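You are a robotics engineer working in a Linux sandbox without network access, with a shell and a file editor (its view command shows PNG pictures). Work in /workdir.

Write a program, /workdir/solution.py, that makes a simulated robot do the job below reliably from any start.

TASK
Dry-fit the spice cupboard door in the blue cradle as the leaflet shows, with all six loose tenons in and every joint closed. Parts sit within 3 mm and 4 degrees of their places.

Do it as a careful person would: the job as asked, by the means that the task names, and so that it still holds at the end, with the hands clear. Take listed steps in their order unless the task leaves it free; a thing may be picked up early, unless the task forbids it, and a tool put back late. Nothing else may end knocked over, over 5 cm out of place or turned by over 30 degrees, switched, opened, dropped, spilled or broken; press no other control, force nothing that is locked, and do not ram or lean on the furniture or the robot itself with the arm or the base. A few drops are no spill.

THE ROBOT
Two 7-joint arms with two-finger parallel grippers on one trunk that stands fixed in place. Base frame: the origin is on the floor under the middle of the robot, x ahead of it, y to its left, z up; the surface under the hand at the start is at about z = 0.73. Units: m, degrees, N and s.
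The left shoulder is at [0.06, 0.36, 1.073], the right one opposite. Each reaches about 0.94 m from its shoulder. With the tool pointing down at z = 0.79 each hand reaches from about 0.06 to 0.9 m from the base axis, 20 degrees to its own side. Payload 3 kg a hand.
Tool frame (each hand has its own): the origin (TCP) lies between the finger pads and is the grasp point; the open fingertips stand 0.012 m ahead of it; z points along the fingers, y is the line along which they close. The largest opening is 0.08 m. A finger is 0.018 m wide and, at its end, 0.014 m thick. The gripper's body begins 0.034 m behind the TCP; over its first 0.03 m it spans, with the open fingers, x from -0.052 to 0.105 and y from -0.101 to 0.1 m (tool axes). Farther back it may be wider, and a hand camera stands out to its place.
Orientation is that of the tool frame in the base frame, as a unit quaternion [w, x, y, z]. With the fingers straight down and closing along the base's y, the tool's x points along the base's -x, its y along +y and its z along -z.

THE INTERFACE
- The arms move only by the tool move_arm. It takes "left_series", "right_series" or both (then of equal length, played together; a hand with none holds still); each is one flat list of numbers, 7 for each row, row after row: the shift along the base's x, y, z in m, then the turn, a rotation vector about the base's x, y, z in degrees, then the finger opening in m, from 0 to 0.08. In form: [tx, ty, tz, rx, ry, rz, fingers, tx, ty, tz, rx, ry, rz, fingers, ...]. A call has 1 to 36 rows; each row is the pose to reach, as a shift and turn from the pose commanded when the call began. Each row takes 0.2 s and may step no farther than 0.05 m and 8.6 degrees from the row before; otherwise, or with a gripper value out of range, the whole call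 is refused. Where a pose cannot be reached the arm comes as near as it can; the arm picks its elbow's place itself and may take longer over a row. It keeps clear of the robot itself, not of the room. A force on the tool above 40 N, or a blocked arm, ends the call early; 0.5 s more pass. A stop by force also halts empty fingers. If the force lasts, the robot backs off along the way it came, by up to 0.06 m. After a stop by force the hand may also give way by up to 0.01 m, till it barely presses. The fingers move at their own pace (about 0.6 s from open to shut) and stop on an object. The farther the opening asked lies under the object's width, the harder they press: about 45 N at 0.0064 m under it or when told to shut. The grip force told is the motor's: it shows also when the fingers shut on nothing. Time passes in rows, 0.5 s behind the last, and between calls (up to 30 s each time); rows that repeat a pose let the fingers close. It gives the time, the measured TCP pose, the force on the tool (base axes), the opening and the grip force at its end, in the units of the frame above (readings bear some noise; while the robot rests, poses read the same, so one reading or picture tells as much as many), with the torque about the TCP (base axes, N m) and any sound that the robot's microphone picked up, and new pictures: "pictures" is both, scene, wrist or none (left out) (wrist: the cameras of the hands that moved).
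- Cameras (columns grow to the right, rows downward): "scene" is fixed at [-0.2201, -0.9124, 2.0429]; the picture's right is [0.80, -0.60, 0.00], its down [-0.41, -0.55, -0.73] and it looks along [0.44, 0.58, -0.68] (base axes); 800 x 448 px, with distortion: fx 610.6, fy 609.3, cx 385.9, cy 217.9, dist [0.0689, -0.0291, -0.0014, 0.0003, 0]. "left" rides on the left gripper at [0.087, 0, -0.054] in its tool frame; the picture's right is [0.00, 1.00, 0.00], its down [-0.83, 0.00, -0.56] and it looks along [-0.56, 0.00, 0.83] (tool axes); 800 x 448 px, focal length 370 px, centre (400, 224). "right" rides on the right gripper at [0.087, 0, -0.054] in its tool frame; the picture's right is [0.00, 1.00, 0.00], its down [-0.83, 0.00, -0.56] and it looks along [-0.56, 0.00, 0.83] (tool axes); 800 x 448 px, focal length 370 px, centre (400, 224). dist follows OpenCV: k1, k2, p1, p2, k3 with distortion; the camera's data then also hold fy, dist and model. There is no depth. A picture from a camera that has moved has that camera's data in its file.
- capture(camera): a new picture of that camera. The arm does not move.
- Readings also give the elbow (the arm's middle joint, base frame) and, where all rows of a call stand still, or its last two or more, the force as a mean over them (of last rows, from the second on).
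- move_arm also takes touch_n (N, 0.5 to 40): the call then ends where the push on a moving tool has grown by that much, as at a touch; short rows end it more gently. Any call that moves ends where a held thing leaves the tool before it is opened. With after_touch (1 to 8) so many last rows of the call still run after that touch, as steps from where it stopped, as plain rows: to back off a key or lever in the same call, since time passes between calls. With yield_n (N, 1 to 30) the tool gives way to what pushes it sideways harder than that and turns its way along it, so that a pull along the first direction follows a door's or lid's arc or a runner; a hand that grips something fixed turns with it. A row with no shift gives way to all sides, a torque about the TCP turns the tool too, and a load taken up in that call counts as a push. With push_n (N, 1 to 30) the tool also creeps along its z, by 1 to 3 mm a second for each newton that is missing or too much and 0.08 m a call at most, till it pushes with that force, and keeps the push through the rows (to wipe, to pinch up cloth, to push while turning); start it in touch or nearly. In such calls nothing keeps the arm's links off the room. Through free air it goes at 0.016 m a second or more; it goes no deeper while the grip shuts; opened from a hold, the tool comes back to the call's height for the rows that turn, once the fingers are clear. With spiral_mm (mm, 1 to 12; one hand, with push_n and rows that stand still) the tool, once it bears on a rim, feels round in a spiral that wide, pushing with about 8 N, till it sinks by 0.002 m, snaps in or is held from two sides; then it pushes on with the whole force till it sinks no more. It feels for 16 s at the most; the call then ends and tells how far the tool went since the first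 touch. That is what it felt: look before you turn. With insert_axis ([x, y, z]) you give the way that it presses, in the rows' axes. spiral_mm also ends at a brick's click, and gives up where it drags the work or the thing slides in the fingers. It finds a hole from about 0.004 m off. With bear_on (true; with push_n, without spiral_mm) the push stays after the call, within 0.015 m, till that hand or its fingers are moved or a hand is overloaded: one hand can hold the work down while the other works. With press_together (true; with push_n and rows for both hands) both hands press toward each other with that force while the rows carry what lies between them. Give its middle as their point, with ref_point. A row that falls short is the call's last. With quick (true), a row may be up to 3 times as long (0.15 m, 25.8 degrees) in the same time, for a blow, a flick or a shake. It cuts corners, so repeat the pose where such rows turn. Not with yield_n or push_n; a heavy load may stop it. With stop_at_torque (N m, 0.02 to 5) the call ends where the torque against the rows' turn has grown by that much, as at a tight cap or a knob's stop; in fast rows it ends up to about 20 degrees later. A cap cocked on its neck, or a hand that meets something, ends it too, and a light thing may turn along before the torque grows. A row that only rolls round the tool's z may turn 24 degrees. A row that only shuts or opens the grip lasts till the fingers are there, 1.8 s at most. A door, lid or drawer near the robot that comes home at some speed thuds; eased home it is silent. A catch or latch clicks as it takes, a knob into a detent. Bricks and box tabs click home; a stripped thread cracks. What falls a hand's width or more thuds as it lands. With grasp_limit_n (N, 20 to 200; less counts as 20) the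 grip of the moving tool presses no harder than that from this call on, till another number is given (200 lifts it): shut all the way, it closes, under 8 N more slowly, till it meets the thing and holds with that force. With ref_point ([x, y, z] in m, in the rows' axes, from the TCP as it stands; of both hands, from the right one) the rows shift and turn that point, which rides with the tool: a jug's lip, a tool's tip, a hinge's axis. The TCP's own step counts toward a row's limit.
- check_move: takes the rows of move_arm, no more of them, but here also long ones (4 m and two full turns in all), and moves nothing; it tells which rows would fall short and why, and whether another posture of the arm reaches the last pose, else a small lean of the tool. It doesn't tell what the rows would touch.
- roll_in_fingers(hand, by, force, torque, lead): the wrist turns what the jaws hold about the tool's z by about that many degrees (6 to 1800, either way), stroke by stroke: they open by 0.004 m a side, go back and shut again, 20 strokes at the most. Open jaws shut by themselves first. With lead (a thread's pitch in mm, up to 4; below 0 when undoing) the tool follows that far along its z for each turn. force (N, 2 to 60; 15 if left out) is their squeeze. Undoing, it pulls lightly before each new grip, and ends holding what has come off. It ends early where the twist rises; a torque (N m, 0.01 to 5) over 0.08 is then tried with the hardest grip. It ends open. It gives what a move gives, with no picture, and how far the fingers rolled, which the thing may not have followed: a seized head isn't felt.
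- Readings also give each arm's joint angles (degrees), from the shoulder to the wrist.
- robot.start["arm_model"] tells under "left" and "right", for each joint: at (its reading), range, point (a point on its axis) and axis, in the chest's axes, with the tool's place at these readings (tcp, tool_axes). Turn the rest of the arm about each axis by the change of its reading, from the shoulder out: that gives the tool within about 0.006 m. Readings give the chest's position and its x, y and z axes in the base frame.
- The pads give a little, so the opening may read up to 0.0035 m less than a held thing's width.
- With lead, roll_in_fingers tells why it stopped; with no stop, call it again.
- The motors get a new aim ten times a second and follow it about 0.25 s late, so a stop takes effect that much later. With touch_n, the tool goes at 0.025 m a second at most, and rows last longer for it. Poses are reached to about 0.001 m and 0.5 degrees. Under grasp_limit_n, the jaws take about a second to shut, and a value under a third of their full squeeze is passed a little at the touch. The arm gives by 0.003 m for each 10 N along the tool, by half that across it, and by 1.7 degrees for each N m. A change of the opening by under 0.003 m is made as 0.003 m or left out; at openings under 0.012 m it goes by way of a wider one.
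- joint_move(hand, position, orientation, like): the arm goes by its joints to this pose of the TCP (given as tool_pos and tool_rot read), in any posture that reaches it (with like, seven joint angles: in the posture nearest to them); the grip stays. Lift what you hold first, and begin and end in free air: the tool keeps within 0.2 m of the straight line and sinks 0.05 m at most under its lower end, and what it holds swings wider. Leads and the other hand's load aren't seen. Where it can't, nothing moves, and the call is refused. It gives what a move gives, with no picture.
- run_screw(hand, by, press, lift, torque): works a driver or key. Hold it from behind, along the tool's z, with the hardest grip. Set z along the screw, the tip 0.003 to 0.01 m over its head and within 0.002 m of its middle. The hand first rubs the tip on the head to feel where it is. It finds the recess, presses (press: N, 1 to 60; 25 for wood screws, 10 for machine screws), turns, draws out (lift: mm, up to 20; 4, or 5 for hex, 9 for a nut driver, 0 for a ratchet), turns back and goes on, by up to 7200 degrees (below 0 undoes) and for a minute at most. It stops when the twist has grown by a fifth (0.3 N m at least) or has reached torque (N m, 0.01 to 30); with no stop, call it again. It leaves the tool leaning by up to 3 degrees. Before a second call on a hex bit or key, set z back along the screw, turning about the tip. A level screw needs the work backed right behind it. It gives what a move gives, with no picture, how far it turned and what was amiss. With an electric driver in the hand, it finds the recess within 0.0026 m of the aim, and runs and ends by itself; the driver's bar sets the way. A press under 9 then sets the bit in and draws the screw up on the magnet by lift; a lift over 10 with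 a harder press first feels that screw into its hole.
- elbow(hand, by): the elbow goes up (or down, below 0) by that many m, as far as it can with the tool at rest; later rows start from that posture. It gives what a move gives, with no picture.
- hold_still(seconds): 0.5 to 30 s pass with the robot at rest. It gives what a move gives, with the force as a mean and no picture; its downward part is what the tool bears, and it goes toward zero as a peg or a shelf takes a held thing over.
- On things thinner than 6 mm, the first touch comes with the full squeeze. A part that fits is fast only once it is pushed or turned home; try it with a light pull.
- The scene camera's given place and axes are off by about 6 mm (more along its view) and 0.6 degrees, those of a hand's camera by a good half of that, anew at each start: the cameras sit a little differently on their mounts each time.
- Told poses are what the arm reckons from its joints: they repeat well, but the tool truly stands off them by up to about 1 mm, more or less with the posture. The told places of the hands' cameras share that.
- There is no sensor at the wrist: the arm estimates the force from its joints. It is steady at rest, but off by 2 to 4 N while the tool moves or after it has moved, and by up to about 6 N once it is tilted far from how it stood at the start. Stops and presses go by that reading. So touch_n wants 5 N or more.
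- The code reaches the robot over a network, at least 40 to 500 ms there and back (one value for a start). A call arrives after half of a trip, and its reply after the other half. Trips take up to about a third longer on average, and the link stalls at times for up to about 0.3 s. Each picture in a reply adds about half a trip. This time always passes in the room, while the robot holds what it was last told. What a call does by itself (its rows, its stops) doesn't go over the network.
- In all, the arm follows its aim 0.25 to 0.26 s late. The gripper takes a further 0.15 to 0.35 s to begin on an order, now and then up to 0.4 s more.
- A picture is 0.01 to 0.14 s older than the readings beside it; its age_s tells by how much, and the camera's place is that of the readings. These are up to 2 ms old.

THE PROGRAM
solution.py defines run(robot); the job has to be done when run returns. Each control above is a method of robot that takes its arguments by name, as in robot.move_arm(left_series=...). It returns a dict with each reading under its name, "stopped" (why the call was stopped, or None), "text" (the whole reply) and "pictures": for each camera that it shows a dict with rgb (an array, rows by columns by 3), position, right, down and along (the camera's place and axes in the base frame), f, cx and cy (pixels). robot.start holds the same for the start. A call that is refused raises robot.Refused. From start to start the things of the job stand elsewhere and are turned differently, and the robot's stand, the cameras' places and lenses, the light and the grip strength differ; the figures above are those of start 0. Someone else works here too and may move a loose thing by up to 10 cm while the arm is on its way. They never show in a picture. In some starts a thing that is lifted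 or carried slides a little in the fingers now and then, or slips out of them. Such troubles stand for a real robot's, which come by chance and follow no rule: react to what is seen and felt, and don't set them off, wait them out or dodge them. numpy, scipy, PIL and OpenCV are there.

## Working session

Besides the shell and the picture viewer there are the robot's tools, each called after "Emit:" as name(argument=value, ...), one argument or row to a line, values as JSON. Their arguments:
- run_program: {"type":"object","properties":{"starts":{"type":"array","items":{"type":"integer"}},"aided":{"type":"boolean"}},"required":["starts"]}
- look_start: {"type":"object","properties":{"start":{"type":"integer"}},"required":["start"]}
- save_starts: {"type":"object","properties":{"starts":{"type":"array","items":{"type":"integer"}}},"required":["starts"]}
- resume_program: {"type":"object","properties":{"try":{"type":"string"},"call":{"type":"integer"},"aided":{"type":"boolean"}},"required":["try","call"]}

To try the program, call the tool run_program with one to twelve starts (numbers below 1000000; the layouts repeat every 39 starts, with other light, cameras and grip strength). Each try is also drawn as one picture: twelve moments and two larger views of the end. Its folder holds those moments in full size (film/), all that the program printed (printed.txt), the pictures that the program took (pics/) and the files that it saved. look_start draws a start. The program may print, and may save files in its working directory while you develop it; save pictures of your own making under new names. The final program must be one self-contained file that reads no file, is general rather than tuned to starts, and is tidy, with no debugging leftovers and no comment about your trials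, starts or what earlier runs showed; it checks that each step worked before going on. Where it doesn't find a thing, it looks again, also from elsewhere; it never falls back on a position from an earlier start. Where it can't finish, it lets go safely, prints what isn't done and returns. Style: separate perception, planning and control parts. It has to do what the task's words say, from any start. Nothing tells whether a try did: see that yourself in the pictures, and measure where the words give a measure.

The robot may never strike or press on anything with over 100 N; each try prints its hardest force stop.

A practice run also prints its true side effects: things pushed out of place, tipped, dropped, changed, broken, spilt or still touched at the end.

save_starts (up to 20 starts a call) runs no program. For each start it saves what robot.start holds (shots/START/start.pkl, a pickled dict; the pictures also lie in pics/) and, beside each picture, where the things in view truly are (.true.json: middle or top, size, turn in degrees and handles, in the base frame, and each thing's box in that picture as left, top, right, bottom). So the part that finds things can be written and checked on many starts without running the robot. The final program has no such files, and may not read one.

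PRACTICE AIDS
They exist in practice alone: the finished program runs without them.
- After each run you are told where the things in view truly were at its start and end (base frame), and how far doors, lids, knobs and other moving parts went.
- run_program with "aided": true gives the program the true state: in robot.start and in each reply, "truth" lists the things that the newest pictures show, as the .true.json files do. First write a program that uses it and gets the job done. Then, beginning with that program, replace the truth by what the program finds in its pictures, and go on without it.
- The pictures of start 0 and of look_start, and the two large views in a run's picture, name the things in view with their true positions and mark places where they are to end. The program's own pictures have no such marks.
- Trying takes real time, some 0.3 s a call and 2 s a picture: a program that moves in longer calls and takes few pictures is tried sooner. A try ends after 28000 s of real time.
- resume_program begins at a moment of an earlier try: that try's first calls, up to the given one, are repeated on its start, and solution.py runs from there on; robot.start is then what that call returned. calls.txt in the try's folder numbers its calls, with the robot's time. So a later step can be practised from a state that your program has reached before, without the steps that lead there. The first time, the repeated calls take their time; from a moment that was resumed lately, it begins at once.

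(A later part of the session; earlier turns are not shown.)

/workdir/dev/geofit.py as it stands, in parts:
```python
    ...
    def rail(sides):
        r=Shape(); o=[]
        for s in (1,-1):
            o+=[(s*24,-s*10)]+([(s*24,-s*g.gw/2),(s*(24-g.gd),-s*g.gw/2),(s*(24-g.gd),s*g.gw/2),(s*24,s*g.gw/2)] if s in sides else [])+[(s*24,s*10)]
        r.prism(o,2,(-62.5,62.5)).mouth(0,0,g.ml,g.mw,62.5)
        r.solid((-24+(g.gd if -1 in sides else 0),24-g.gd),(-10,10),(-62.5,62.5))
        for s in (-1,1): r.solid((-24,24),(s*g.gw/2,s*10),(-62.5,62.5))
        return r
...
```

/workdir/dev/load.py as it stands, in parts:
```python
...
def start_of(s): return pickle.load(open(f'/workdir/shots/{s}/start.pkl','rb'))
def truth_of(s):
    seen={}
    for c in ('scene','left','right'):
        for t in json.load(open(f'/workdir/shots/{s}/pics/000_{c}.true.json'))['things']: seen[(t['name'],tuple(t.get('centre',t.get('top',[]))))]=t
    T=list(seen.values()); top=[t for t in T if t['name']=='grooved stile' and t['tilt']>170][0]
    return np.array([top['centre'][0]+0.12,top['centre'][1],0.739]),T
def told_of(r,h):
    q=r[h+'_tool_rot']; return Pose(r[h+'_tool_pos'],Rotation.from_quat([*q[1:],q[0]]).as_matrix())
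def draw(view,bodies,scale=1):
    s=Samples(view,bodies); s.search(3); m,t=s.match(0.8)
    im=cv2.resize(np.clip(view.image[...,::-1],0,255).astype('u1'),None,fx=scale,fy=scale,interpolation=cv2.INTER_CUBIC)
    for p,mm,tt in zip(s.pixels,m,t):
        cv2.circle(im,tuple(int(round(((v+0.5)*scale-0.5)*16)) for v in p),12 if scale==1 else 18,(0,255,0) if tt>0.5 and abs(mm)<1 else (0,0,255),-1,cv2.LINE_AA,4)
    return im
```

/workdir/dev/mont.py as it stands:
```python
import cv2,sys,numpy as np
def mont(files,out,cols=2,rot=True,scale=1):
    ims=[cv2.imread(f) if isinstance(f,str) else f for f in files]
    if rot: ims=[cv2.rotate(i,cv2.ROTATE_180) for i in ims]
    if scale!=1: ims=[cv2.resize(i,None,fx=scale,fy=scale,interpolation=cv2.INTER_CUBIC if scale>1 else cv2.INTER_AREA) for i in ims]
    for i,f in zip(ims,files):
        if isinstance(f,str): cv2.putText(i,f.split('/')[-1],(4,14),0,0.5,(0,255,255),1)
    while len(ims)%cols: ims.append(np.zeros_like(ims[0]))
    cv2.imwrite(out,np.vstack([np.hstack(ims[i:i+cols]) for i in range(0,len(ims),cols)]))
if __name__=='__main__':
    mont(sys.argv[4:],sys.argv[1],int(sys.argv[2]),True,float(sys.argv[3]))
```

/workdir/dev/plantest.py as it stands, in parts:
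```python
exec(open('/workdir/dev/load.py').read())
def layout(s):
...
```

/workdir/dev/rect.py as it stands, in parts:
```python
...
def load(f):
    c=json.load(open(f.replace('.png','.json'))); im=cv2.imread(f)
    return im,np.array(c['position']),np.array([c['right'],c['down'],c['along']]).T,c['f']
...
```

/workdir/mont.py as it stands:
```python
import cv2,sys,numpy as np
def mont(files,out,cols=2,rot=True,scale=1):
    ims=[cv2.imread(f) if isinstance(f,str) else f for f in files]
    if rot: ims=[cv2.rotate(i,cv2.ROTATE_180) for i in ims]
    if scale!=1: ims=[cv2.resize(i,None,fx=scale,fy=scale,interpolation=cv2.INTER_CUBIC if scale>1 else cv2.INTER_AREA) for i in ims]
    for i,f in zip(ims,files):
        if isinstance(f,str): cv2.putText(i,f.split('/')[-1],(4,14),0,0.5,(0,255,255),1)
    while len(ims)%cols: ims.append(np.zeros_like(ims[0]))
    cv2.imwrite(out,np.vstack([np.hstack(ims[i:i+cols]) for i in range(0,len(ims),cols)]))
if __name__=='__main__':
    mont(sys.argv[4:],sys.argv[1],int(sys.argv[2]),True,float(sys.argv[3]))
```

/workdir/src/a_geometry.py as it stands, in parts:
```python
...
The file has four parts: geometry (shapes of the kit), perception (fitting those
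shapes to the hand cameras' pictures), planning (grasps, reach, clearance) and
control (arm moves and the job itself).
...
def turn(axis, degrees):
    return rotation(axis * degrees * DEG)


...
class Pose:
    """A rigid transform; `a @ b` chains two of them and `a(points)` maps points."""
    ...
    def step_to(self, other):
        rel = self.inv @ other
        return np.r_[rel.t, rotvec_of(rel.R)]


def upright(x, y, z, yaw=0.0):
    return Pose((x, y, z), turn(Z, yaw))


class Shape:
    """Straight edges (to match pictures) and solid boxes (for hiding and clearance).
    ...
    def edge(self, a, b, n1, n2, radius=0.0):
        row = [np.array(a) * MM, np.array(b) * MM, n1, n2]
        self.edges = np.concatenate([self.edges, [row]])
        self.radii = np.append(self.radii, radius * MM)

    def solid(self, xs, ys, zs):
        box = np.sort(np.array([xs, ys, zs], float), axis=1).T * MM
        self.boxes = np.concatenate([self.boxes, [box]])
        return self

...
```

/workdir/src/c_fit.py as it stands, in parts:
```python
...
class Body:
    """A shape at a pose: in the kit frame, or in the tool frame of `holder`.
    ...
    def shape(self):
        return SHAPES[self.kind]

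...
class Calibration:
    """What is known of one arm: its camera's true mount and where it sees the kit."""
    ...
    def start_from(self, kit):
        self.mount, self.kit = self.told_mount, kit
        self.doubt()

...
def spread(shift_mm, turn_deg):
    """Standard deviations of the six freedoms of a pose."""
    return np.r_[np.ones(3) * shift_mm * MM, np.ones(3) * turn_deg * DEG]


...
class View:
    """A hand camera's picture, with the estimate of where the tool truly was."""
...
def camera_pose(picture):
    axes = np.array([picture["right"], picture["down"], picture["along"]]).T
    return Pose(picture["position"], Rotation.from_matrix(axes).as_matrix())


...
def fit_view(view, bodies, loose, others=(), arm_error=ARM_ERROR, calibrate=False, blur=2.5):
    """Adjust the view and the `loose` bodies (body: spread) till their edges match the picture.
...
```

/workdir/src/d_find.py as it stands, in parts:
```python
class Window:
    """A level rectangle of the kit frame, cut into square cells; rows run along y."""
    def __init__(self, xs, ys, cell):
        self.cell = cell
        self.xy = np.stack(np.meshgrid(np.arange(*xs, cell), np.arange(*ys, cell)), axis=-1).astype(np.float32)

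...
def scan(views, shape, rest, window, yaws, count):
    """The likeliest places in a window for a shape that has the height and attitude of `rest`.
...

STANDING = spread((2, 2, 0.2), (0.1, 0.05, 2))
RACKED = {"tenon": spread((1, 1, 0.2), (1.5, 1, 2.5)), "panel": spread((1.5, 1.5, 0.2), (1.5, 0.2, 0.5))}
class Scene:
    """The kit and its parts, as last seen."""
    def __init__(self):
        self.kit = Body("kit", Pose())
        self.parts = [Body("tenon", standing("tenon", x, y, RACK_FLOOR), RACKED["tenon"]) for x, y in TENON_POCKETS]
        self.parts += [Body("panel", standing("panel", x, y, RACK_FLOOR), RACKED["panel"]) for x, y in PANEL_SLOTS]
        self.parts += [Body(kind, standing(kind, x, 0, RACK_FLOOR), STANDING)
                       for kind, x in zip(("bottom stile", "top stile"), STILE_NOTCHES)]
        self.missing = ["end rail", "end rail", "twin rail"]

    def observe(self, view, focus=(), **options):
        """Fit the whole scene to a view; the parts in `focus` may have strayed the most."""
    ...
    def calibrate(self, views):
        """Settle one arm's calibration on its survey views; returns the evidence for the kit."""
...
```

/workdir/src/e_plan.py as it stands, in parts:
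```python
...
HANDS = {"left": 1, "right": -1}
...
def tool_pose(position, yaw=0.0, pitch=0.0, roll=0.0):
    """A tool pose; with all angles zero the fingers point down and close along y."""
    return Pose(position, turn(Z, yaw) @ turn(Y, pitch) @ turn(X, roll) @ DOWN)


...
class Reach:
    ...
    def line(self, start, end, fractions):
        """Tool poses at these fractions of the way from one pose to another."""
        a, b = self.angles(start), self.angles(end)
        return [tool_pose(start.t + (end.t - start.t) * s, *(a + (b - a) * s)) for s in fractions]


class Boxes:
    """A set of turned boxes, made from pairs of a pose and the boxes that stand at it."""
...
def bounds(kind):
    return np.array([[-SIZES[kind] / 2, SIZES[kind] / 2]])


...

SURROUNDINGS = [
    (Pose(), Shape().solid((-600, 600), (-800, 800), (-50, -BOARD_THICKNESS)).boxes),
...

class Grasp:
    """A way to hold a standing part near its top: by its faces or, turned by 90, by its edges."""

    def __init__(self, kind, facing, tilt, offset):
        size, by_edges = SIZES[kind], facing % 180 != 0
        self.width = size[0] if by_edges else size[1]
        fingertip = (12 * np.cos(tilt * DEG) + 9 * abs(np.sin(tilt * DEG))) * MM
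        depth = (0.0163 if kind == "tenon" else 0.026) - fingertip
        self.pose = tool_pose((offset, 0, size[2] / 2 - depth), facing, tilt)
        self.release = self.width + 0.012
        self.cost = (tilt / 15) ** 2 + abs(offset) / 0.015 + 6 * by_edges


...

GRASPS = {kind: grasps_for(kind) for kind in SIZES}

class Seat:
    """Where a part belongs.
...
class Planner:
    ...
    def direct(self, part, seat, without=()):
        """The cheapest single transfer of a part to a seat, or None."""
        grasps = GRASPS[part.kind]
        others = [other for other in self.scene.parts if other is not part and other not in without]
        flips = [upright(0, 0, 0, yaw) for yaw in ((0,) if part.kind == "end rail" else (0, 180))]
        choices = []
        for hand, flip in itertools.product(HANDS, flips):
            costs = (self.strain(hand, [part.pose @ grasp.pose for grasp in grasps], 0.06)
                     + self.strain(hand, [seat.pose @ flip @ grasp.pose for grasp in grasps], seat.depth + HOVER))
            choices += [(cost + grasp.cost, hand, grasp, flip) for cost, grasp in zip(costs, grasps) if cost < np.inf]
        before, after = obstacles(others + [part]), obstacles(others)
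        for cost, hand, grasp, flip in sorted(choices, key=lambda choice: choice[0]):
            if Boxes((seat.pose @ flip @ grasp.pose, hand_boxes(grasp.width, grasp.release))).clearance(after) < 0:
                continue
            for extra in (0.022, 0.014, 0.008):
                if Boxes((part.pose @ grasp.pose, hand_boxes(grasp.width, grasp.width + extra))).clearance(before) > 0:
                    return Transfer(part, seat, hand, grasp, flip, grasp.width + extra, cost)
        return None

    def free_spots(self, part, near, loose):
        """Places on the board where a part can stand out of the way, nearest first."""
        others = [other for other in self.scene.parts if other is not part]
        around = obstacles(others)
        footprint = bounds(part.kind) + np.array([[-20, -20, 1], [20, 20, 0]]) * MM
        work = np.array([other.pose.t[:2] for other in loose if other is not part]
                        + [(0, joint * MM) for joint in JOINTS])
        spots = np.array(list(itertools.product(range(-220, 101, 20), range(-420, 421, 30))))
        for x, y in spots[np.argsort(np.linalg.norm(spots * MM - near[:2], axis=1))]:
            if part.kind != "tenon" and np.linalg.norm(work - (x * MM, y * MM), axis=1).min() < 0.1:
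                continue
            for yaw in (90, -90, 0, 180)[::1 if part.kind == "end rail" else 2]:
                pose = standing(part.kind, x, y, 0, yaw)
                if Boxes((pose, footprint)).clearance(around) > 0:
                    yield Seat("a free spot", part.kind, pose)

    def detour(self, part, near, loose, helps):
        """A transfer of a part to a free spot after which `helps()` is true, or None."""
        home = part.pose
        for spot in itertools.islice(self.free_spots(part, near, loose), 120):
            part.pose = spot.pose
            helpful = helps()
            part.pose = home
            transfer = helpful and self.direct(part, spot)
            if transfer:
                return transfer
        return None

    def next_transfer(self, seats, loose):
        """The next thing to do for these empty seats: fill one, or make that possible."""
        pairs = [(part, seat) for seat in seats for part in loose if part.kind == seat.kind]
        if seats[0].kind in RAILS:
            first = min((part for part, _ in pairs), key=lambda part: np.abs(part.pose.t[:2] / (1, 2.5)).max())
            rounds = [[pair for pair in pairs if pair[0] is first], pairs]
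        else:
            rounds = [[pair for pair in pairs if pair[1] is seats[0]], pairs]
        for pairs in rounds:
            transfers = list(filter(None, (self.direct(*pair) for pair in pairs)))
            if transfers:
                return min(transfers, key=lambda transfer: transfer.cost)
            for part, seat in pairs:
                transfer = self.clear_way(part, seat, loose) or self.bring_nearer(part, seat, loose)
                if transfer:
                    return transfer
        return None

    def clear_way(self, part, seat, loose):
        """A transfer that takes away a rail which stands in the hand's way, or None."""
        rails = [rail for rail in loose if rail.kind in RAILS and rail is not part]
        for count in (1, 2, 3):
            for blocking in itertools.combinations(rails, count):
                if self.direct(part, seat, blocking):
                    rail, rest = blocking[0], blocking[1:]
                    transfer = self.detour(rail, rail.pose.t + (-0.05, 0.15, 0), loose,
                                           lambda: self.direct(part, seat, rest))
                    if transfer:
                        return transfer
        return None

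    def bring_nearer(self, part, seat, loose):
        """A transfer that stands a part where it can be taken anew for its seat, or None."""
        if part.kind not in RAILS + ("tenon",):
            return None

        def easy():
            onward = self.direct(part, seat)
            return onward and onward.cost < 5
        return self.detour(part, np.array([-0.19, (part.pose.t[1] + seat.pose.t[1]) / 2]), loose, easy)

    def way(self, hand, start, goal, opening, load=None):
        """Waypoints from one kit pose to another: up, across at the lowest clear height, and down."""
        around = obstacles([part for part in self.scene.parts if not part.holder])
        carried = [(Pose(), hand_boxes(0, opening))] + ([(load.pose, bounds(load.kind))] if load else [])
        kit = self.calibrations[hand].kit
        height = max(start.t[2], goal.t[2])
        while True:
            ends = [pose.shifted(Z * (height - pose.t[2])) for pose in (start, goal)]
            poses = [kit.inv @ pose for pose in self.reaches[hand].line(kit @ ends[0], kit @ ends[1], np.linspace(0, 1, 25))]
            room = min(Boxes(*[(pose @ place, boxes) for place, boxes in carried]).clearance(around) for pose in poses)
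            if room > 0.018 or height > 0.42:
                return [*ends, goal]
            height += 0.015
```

View /workdir/v/a.png

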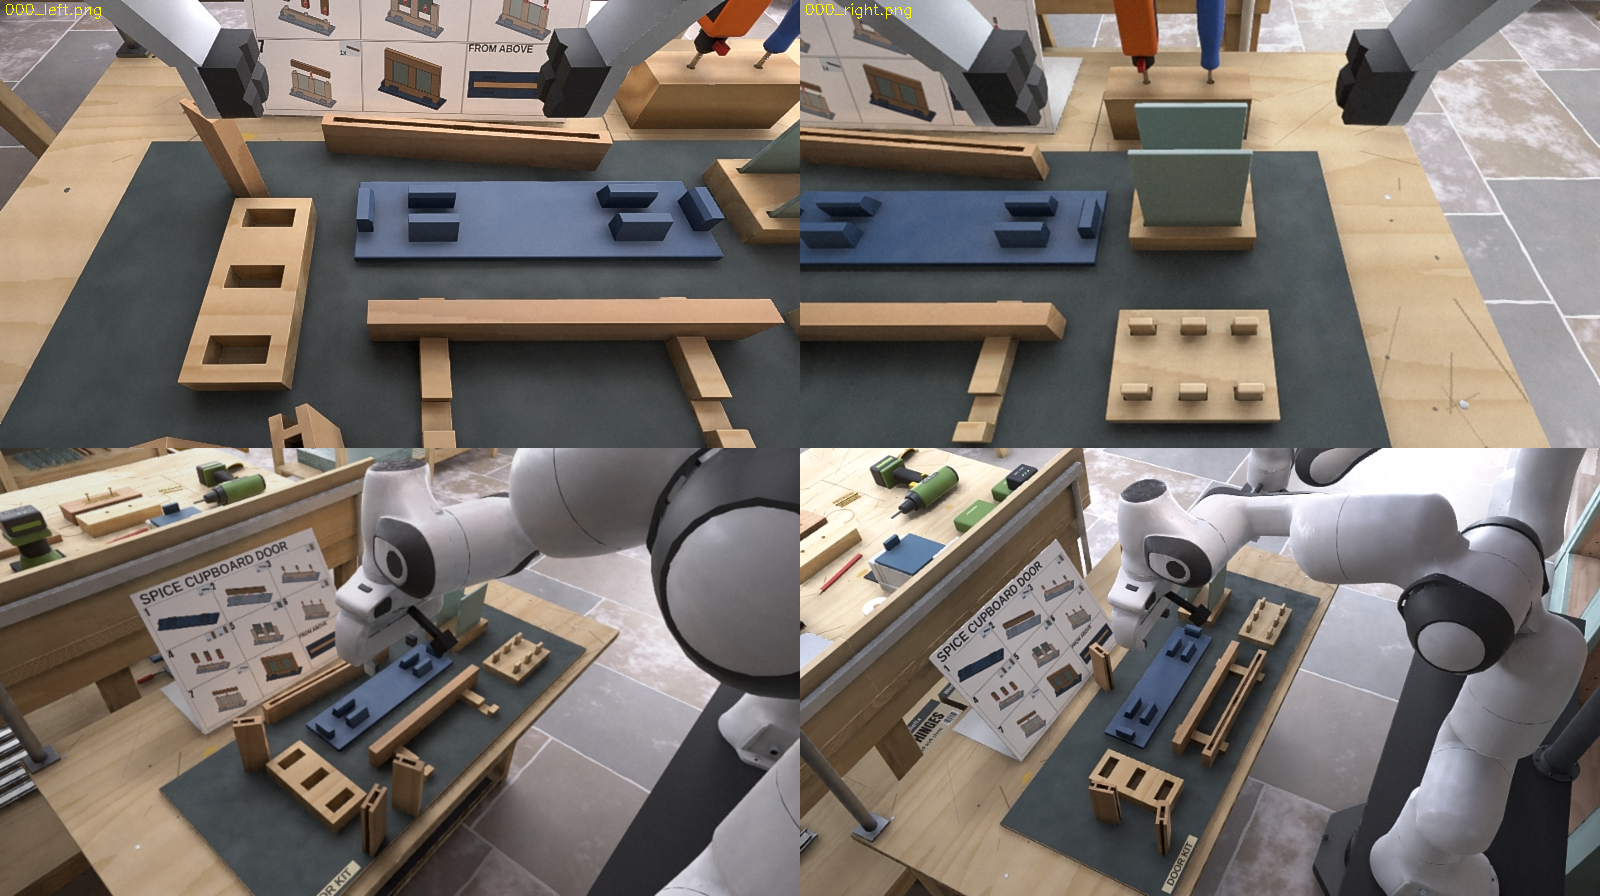

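```bash
cd /workdir; cat > /tmp/t.py <<'E'
exec(open('/workdir/dev/load.py').read())
from mont import mont
sheet=Shape()
c=[(0,-210,0),(0,210,0),(0,210,297),(0,-210,297)]
for a,b in zip(c,c[1:]+c[:1]): sheet.edge(a,b,-X,-X)
sheet.solid((1,3),(-210,210),(0,297))
SHAPES['leaflet']=sheet
ims=[]
for s in (0,5,12,16,24,28):
    org,T=truth_of(s); st=start_of(s); t=[t for t in T if 'leaflet' in t['name']][0]
    P=upright(*(np.array(t['centre'])-org)[:2],-0.009,t['yaw']+90)@Pose((-0.0965,0,0),turn(Y,27))
    h='left'; told=told_of(st,h); cal=Calibration(told.inv@camera_pose(st['pictures'][h])); cal.start_from(Pose(org))
    v=View(st['pictures'][h],h,told,0.08,cal); k=Body('kit',Pose())
    fit_view(v,[k],{},calibrate=True,blur=6); fit_view(v,[k],{},calibrate=True)
    b=Body('leaflet',P); e=fit_view(v,[b],{b:spread((3,3,1),(0.05,3,0.5))},[k],FIXED,blur=6)[b]
    print(s,e.points,e.share,P.step_to(b.pose)/spread(1,1)); ims.append(draw(v,[k,b]))
mont(ims,'/workdir/v/a.png')
E
python3 /tmp/t.py
```

```text
0 130 0.8846153846153846 [12.93 -4.86  0.82 -0.    4.98  0.69]
5 96 0.8541666666666666 [7.14 1.13 3.11 0.   1.64 0.08]
12 101 0.9207920792079208 [ 6.22  5.42  3.14  0.02  1.11 -0.26]
16 93 0.989247311827957 [ 6.45  4.8   3.22  0.02  0.12 -0.21]
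24 160 0.90625 [4.24 5.3  3.32 0.01 2.64 0.03]
28 171 0.9239766081871345 [-2.06  0.03  5.68  0.02  2.04 -0.24]
```

View /workdir/v/a.png

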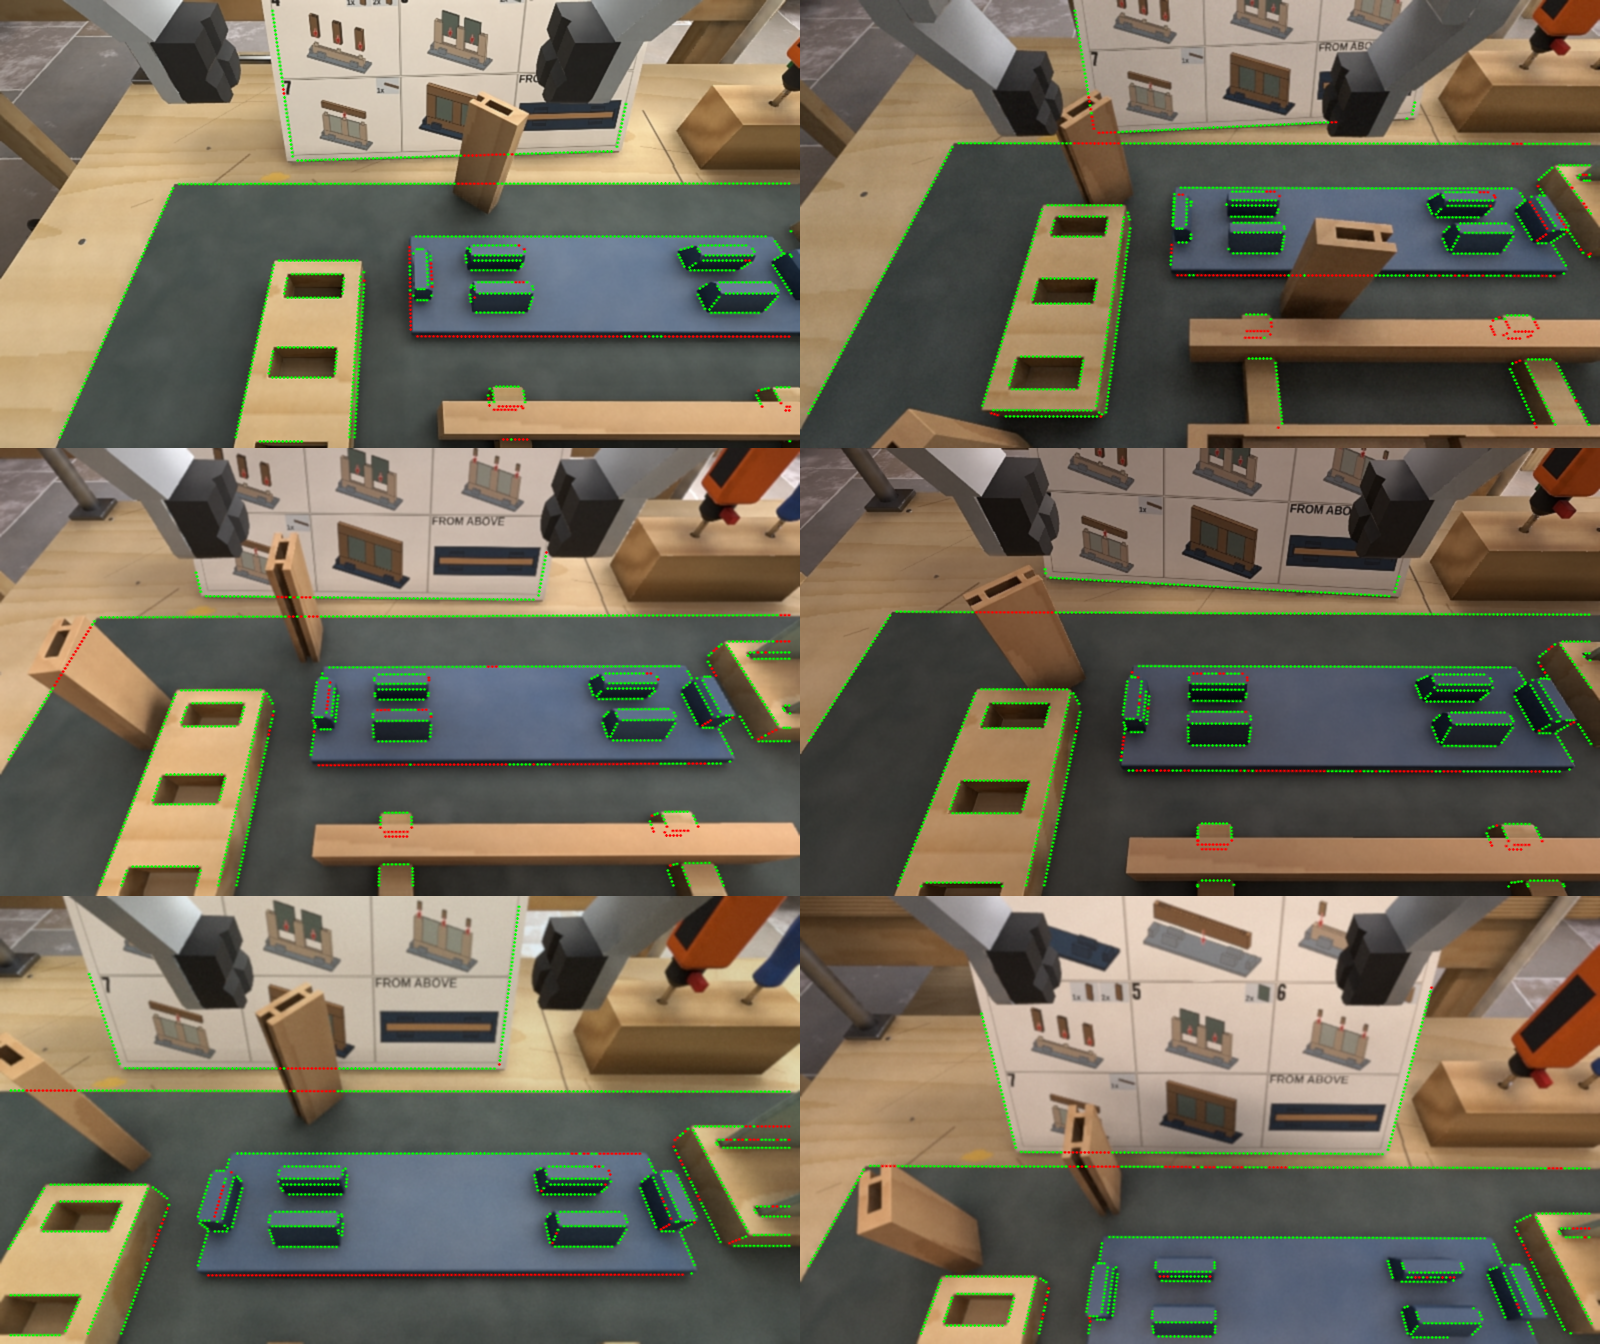

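```bash
cd /workdir; python3 - <<'E'
p='src/d_find.py'; s=open(p).read()
s=s.replace('''STANDING = spread(''','''def find_leaflet(views):
    """The pose of the leaflet's foot, or None."""
    foot = Shape()
    foot.line((0, -210), (0, 210), 0.01)
    window = Window((0.1, 0.3), (-0.3, 0.55), 2 * MM)
    peaks = scan(views, foot, Pose((0, 0, -BOARD_THICKNESS * MM)), window, np.arange(-8, 8.1, 0.5), 40)
    return next((pose for score, pose in peaks if score > 0.2 and pose.t[0] > BOARD_X[1] * MM + 0.012), None)


STANDING = spread(''')
s=s.replace('''        self.missing = ["end rail", "end rail", "twin rail"]
''','''        self.missing = ["end rail", "end rail", "twin rail"]
        self.leaflet = upright(BOARD_X[1] * MM + 0.012, 0.13, -BOARD_THICKNESS * MM)
''')
open(p,'w').write(s)
p='src/e_plan.py'; s=open(p).read()
a=s.index('SURROUNDINGS = ['); b=s.index('class Grasp:')
s=s[:a]+'''TABLE = Shape().solid((-600, 600), (-800, 800), (-50, -BOARD_THICKNESS))
SCREWDRIVERS = Shape().solid((165, 240), (-380, -160), (-10, 225))
LEAFLET, LEAFLET_LEAN = Shape().solid((0, 100), (-290, 290), (0, 305)), Pose(R=turn(Y, 28))


def obstacles(scene, parts):
    return Boxes(*[(Pose(), shape.boxes) for shape in (TABLE, SCREWDRIVERS, SHAPES["kit"])],
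                 (scene.leaflet @ LEAFLET_LEAN, LEAFLET.boxes), *[(part.pose, bounds(part.kind)) for part in parts])


'''+s[b:]
s=s.replace("obstacles(others + [part]), obstacles(others)","obstacles(self.scene, others + [part]), obstacles(self.scene, others)")
s=s.replace("around = obstacles(others)","around = obstacles(self.scene, others)")
s=s.replace("around = obstacles([part","around = obstacles(self.scene, [part")
a=s.index('    def __init__(self, kind, facing, tilt, offset):'); b=s.index('GRASPS = {')
s=s[:a]+'''    def __init__(self, kind, facing, tilt, offset, depth):
        size, by_edges = SIZES[kind], facing % 180 != 0
        fingertip = 12 * np.cos(tilt * DEG) + 9 * abs(np.sin(tilt * DEG))
        self.pose = tool_pose((offset * MM, 0, size[2] / 2 + (fingertip - depth) * MM), facing, tilt)
        self.width = size[0] if by_edges else size[1]
        self.release = self.width + 0.012
        self.cost = (tilt / 15) ** 2 + abs(offset) / 15 + 6 * by_edges + 5 * (depth < 16)


def grasps_for(kind):
    offsets = (0, -25, 25) if kind == "panel" else (0, -20, 20, -40, 40, -60, 60) if "stile" in kind else (0,)
    depths = (16.3,) if kind == "tenon" else (26, 15) if kind == "bottom stile" else (26,)
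    facings = (0, 180, 90, 270) if kind in RAILS else (0, 180)
    return [Grasp(kind, *choice) for choice in itertools.product(facings, range(-30, 31, 10), offsets, depths)]


'''+s[b:]
s=s.replace("self.bring_nearer(part, seat, loose)","self.bring_nearer(part, seat, seats, loose)")
a=s.index('    def detour(self'); b=s.index('    def next_transfer(')
s=s[:a]+'''    def detour(self, part, spots, helps):
        """A transfer of a part to one of the spots after which `helps()` is true, or None."""
        home = part.pose
        for spot in itertools.islice(spots, 150):
            part.pose = spot.pose
            helpful = helps()
            part.pose = home
            transfer = helpful and self.direct(part, spot)
            if transfer:
                return transfer
        return None

'''+s[b:]
s=s.replace('''                    transfer = self.detour(rail, rail.pose.t + (-0.05, 0.15, 0), loose,
                                           lambda: self.direct(part, seat, rest))
''','''                    spots = self.free_spots(rail, rail.pose.t + (-0.15, 0.15, 0), loose)
                    transfer = self.detour(rail, spots, lambda: self.direct(part, seat, rest))
''')
a=s.index('    def bring_nearer('); b=s.index('    def way(')
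s=s[:a]+'''    def bring_nearer(self, part, seat, seats, loose):
        """A transfer that stands a part where it can be taken anew for its seat, or None."""
        def easy():
            onward = self.direct(part, seat)
            return onward and onward.cost < 5

        if part.kind == "panel":
            spots = [Seat("the other opening", "panel", other.pose, other.depth, other.guides)
                     for other in seats if other is not seat]
        else:
            spots = self.free_spots(part, np.array([-0.19, (part.pose.t[1] + seat.pose.t[1]) / 2]), loose)
        return self.detour(part, spots, easy)

'''+s[b:]
open(p,'w').write(s)
E
cat > /tmp/t.py <<'E'
exec(open('/workdir/dev/load.py').read())
out={}
for s in range(39):
    org,T=truth_of(s); st=start_of(s); t=[t for t in T if 'leaflet' in t['name']]
    V=[]; sc=Scene(); msg=''
    for h in HANDS:
        told=told_of(st,h); cal=Calibration(told.inv@camera_pose(st['pictures'][h]))
        v=View(st['pictures'][h],h,told,0.08,cal); t0=time.time()
        pk=scan([v], SHAPES["kit"], Pose(), Window((0.1, 1.15), (-0.8, 0.8), 4 * MM), np.arange(-30, 31, 1.5), 6)
        k=cal.kit@pk[0][1]; other=[p[0] for p in pk if np.linalg.norm(p[1].t-pk[0][1].t)>0.03]
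        msg+=' %s %.2f/%.2f d=%s yaw %.1f'%(h[0],pk[0][0],other[0] if other else 0,np.round((k.t-org)[:2]*1000),k.yaw)
        cal.start_from(Pose(org)); e=sc.calibrate([v]); msg+=' ev %.2f'%e.share; V.append(v)
    L=find_leaflet(V)
    out[s]=L
    print(s,msg,'| leaflet',None if L is None else (np.round(L.t[:2]*1000),round(L.yaw,1)),[(np.round((np.array(x['centre'])-org)[:2]*1000-[96.5,0]),x['yaw']+90) for x in t],'%.1f'%(time.time()-t0),flush=True)
pickle.dump({s:None if L is None else (L.t,L.R) for s,L in out.items()},open('/workdir/dev/leaflets.pkl','wb'))
E
python3 /tmp/t.py 2>&1 | sed 's/np.float64//g; s/array//g'
```

```text
0  l 0.25/0.00 d=[-1.  4.] yaw 0.0 ev 0.86 r 0.29/0.00 d=[3. 8.] yaw 0.0 ev 0.89 | leaflet (([184., 128.]), (2.5)) [(([178., 130.]), 2.0)] 3.4
1  l 0.30/0.17 d=[ 1. -0.] yaw 0.0 ev 0.91 r 0.27/0.15 d=[ 1. -0.] yaw 0.0 ev 0.85 | leaflet (([164., -92.]), (-1.5)) [] 3.6
2  l 0.43/0.00 d=[ 1. -0.] yaw 0.0 ev 0.93 r 0.35/0.00 d=[ 1. -0.] yaw 0.0 ev 0.85 | leaflet (([162.,  64.]), (-0.5)) [] 3.5
3  l 0.34/0.18 d=[ 5. -0.] yaw 0.0 ev 0.94 r 0.19/0.14 d=[-3. -4.] yaw 0.0 ev 0.85 | leaflet (([180.,  84.]), (-1.0)) [] 3.4
4  l 0.33/0.19 d=[-3. -6.] yaw 0.0 ev 0.87 r 0.32/0.00 d=[5. 2.] yaw 0.0 ev 0.90 | leaflet (([166., 148.]), (2.0)) [] 3.2
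5  l 0.23/0.00 d=[-13.  -4.] yaw -1.5 ev 0.92 r 0.26/0.23 d=[-1.  0.] yaw 0.0 ev 0.89 | leaflet (([174.,  84.]), (5.0)) [(([165.,  90.]), 4.0)] 3.4
6  l 0.30/0.18 d=[-1. -0.] yaw 0.0 ev 0.88 r 0.32/0.00 d=[-5. -0.] yaw 0.0 ev 0.83 | leaflet (([176., 178.]), (3.0)) [(([170., 185.]), 3.0)] 3.3
7  l 0.45/0.23 d=[ 1. -0.] yaw 0.0 ev 0.88 r 0.24/0.16 d=[ 1. -0.] yaw 0.0 ev 0.86 | leaflet (([180., 184.]), (-3.5)) [] 3.3
8  l 0.23/0.15 d=[-3. -2.] yaw 0.0 ev 0.83 r 0.20/0.14 d=[1. 2.] yaw -1.5 ev 0.88 | leaflet (([168., 152.]), (2.0)) [(([162., 154.]), 2.0)] 3.4
9  l 0.31/0.00 d=[-1. -4.] yaw 0.0 ev 0.88 r 0.31/0.00 d=[-9. -0.] yaw 0.0 ev 0.85 | leaflet (([154.,  68.]), (-6.0)) [] 3.4
10  l 0.30/0.00 d=[-5. -2.] yaw 0.0 ev 0.86 r 0.22/0.13 d=[-1. -2.] yaw 0.0 ev 0.83 | leaflet (([164., 108.]), (-2.5)) [] 3.3
11  l 0.32/0.00 d=[-7. -4.] yaw 0.0 ev 0.87 r 0.36/0.22 d=[1. 4.] yaw 0.0 ev 0.89 | leaflet (([170.,  88.]), (0.5)) [] 3.4
12  l 0.28/0.17 d=[1. 2.] yaw 0.0 ev 0.88 r 0.24/0.00 d=[5. 2.] yaw 0.0 ev 0.85 | leaflet (([168., 142.]), (-1.5)) [(([162., 138.]), -1.0)] 3.0
13  l 0.09/0.08 d=[ 9. -4.] yaw 1.5 ev 1.00 r 0.10/0.10 d=[93. -0.] yaw 0.0 ev 0.85 | leaflet (([160., 100.]), (-0.5)) [(([156.,  99.]), 0.0)] 3.1
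14  l 0.41/0.21 d=[-1.  4.] yaw 0.0 ev 0.89 r 0.35/0.00 d=[-1. -0.] yaw 0.0 ev 0.85 | leaflet (([172., 214.]), (-2.0)) [] 3.0
15  l 0.37/0.00 d=[1. 2.] yaw 0.0 ev 0.90 r 0.27/0.00 d=[-3.  2.] yaw 0.0 ev 0.91 | leaflet (([174., 102.]), (1.0)) [] 3.2
16  l 0.26/0.14 d=[-3. -0.] yaw 0.0 ev 0.92 r 0.34/0.00 d=[ 5. -0.] yaw 0.0 ev 0.93 | leaflet (([182.,  98.]), (-4.0)) [(([174.,  89.]), -4.0)] 3.0
17  l 0.34/0.00 d=[ 1. -0.] yaw 0.0 ev 0.88 r 0.30/0.00 d=[-7.  4.] yaw 0.0 ev 0.83 | leaflet (([174., 226.]), (1.5)) [] 2.7
18  l 0.26/0.00 d=[ -3. -10.] yaw 0.0 ev 0.92 r 0.36/0.00 d=[-3. -2.] yaw 0.0 ev 0.92 | leaflet (([186., 126.]), (3.5)) [] 2.9
19  l 0.30/0.16 d=[-3.  2.] yaw 0.0 ev 0.89 r 0.19/0.12 d=[-3.  2.] yaw 0.0 ev 0.84 | leaflet (([170., 184.]), (4.0)) [] 3.3
20  l 0.29/0.18 d=[-3. -0.] yaw 0.0 ev 0.87 r 0.12/0.11 d=[-3.  4.] yaw 0.0 ev 0.88 | leaflet (([170.,  64.]), (2.5)) [] 3.4
21  l 0.26/0.16 d=[-1. -6.] yaw 0.0 ev 0.89 r 0.13/0.10 d=[-5.  2.] yaw 0.0 ev 0.88 | leaflet (([198., 120.]), (0.0)) [] 3.2
22  l 0.32/0.00 d=[-5. -4.] yaw 0.0 ev 0.91 r 0.20/0.00 d=[ 3. -4.] yaw 0.0 ev 0.88 | leaflet (([166., 136.]), (-2.0)) [] 2.7
23  l 0.38/0.00 d=[-11.   2.] yaw 0.0 ev 0.88 r 0.23/0.00 d=[-3. -2.] yaw 0.0 ev 0.84 | leaflet (([188.,  66.]), (2.0)) [] 2.7
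24  l 0.25/0.14 d=[1. 4.] yaw 0.0 ev 0.83 r 0.27/0.00 d=[1. 4.] yaw 0.0 ev 0.84 | leaflet (([170., 134.]), (0.0)) [(([164., 129.]), 0.0)] 2.8
25  l 0.38/0.19 d=[ -3. -10.] yaw 0.0 ev 0.92 r 0.29/0.00 d=[-7. -2.] yaw 0.0 ev 0.84 | leaflet (([186., 124.]), (0.0)) [] 2.7
26  l 0.34/0.20 d=[-1. -0.] yaw 0.0 ev 0.88 r 0.22/0.14 d=[ 3. -0.] yaw 0.0 ev 0.91 | leaflet (([166., 152.]), (1.5)) [] 2.9
27  l 0.39/0.25 d=[-3. -8.] yaw 0.0 ev 0.88 r 0.28/0.18 d=[9. 0.] yaw -1.5 ev 0.90 | leaflet (([ 234., -148.]), (0.5)) [] 2.7
28  l 0.20/0.12 d=[3. 2.] yaw 0.0 ev 0.93 r 0.14/0.12 d=[7. 2.] yaw -1.5 ev 0.87 | leaflet (([152., -16.]), (-0.5)) [(([148.,  91.]), 0.0)] 2.7
29  l 0.37/0.00 d=[-3. -2.] yaw 0.0 ev 0.90 r 0.30/0.18 d=[-7. -2.] yaw 0.0 ev 0.90 | leaflet (([164.,  84.]), (1.0)) [] 2.8
30  l 0.33/0.18 d=[3. 4.] yaw 0.0 ev 0.88 r 0.25/0.15 d=[-1.  4.] yaw 0.0 ev 0.84 | leaflet (([180., 116.]), (-1.5)) [] 3.0
31  l 0.40/0.00 d=[ 1. -6.] yaw 0.0 ev 0.89 r 0.28/0.00 d=[ 1. -2.] yaw 0.0 ev 0.94 | leaflet (([ 220., -108.]), (-1.0)) [] 2.9
32  l 0.22/0.00 d=[ 1. -4.] yaw 0.0 ev 0.84 r 0.20/0.15 d=[ 1. -0.] yaw 0.0 ev 0.86 | leaflet (([176., 186.]), (-6.5)) [] 2.5
33  l 0.45/0.00 d=[ 1. -4.] yaw 0.0 ev 0.88 r 0.22/0.00 d=[-3. -4.] yaw 0.0 ev 0.89 | leaflet (([160., 152.]), (-1.5)) [] 2.6
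34  l 0.28/0.15 d=[3. 4.] yaw 0.0 ev 0.87 r 0.41/0.23 d=[-9.  4.] yaw 0.0 ev 0.91 | leaflet (([196., 114.]), (-0.5)) [] 2.8
35  l 0.32/0.15 d=[-1. -2.] yaw 0.0 ev 0.87 r 0.18/0.13 d=[7. 6.] yaw 0.0 ev 0.85 | leaflet (([182.,  68.]), (-1.0)) [] 2.9
36  l 0.34/0.00 d=[-5.  2.] yaw 0.0 ev 0.88 r 0.24/0.14 d=[3. 2.] yaw 0.0 ev 0.88 | leaflet (([164., 140.]), (-2.0)) [] 3.2
37  l 0.31/0.20 d=[-5.  2.] yaw 0.0 ev 0.86 r 0.29/0.16 d=[3. 2.] yaw 0.0 ev 0.89 | leaflet (([182., 172.]), (3.5)) [] 2.7
38  l 0.42/0.00 d=[ 1. -2.] yaw 0.0 ev 0.92 r 0.24/0.15 d=[-3.  2.] yaw 0.0 ev 0.86 | leaflet (([174., 216.]), (0.5)) [] 2.9
```

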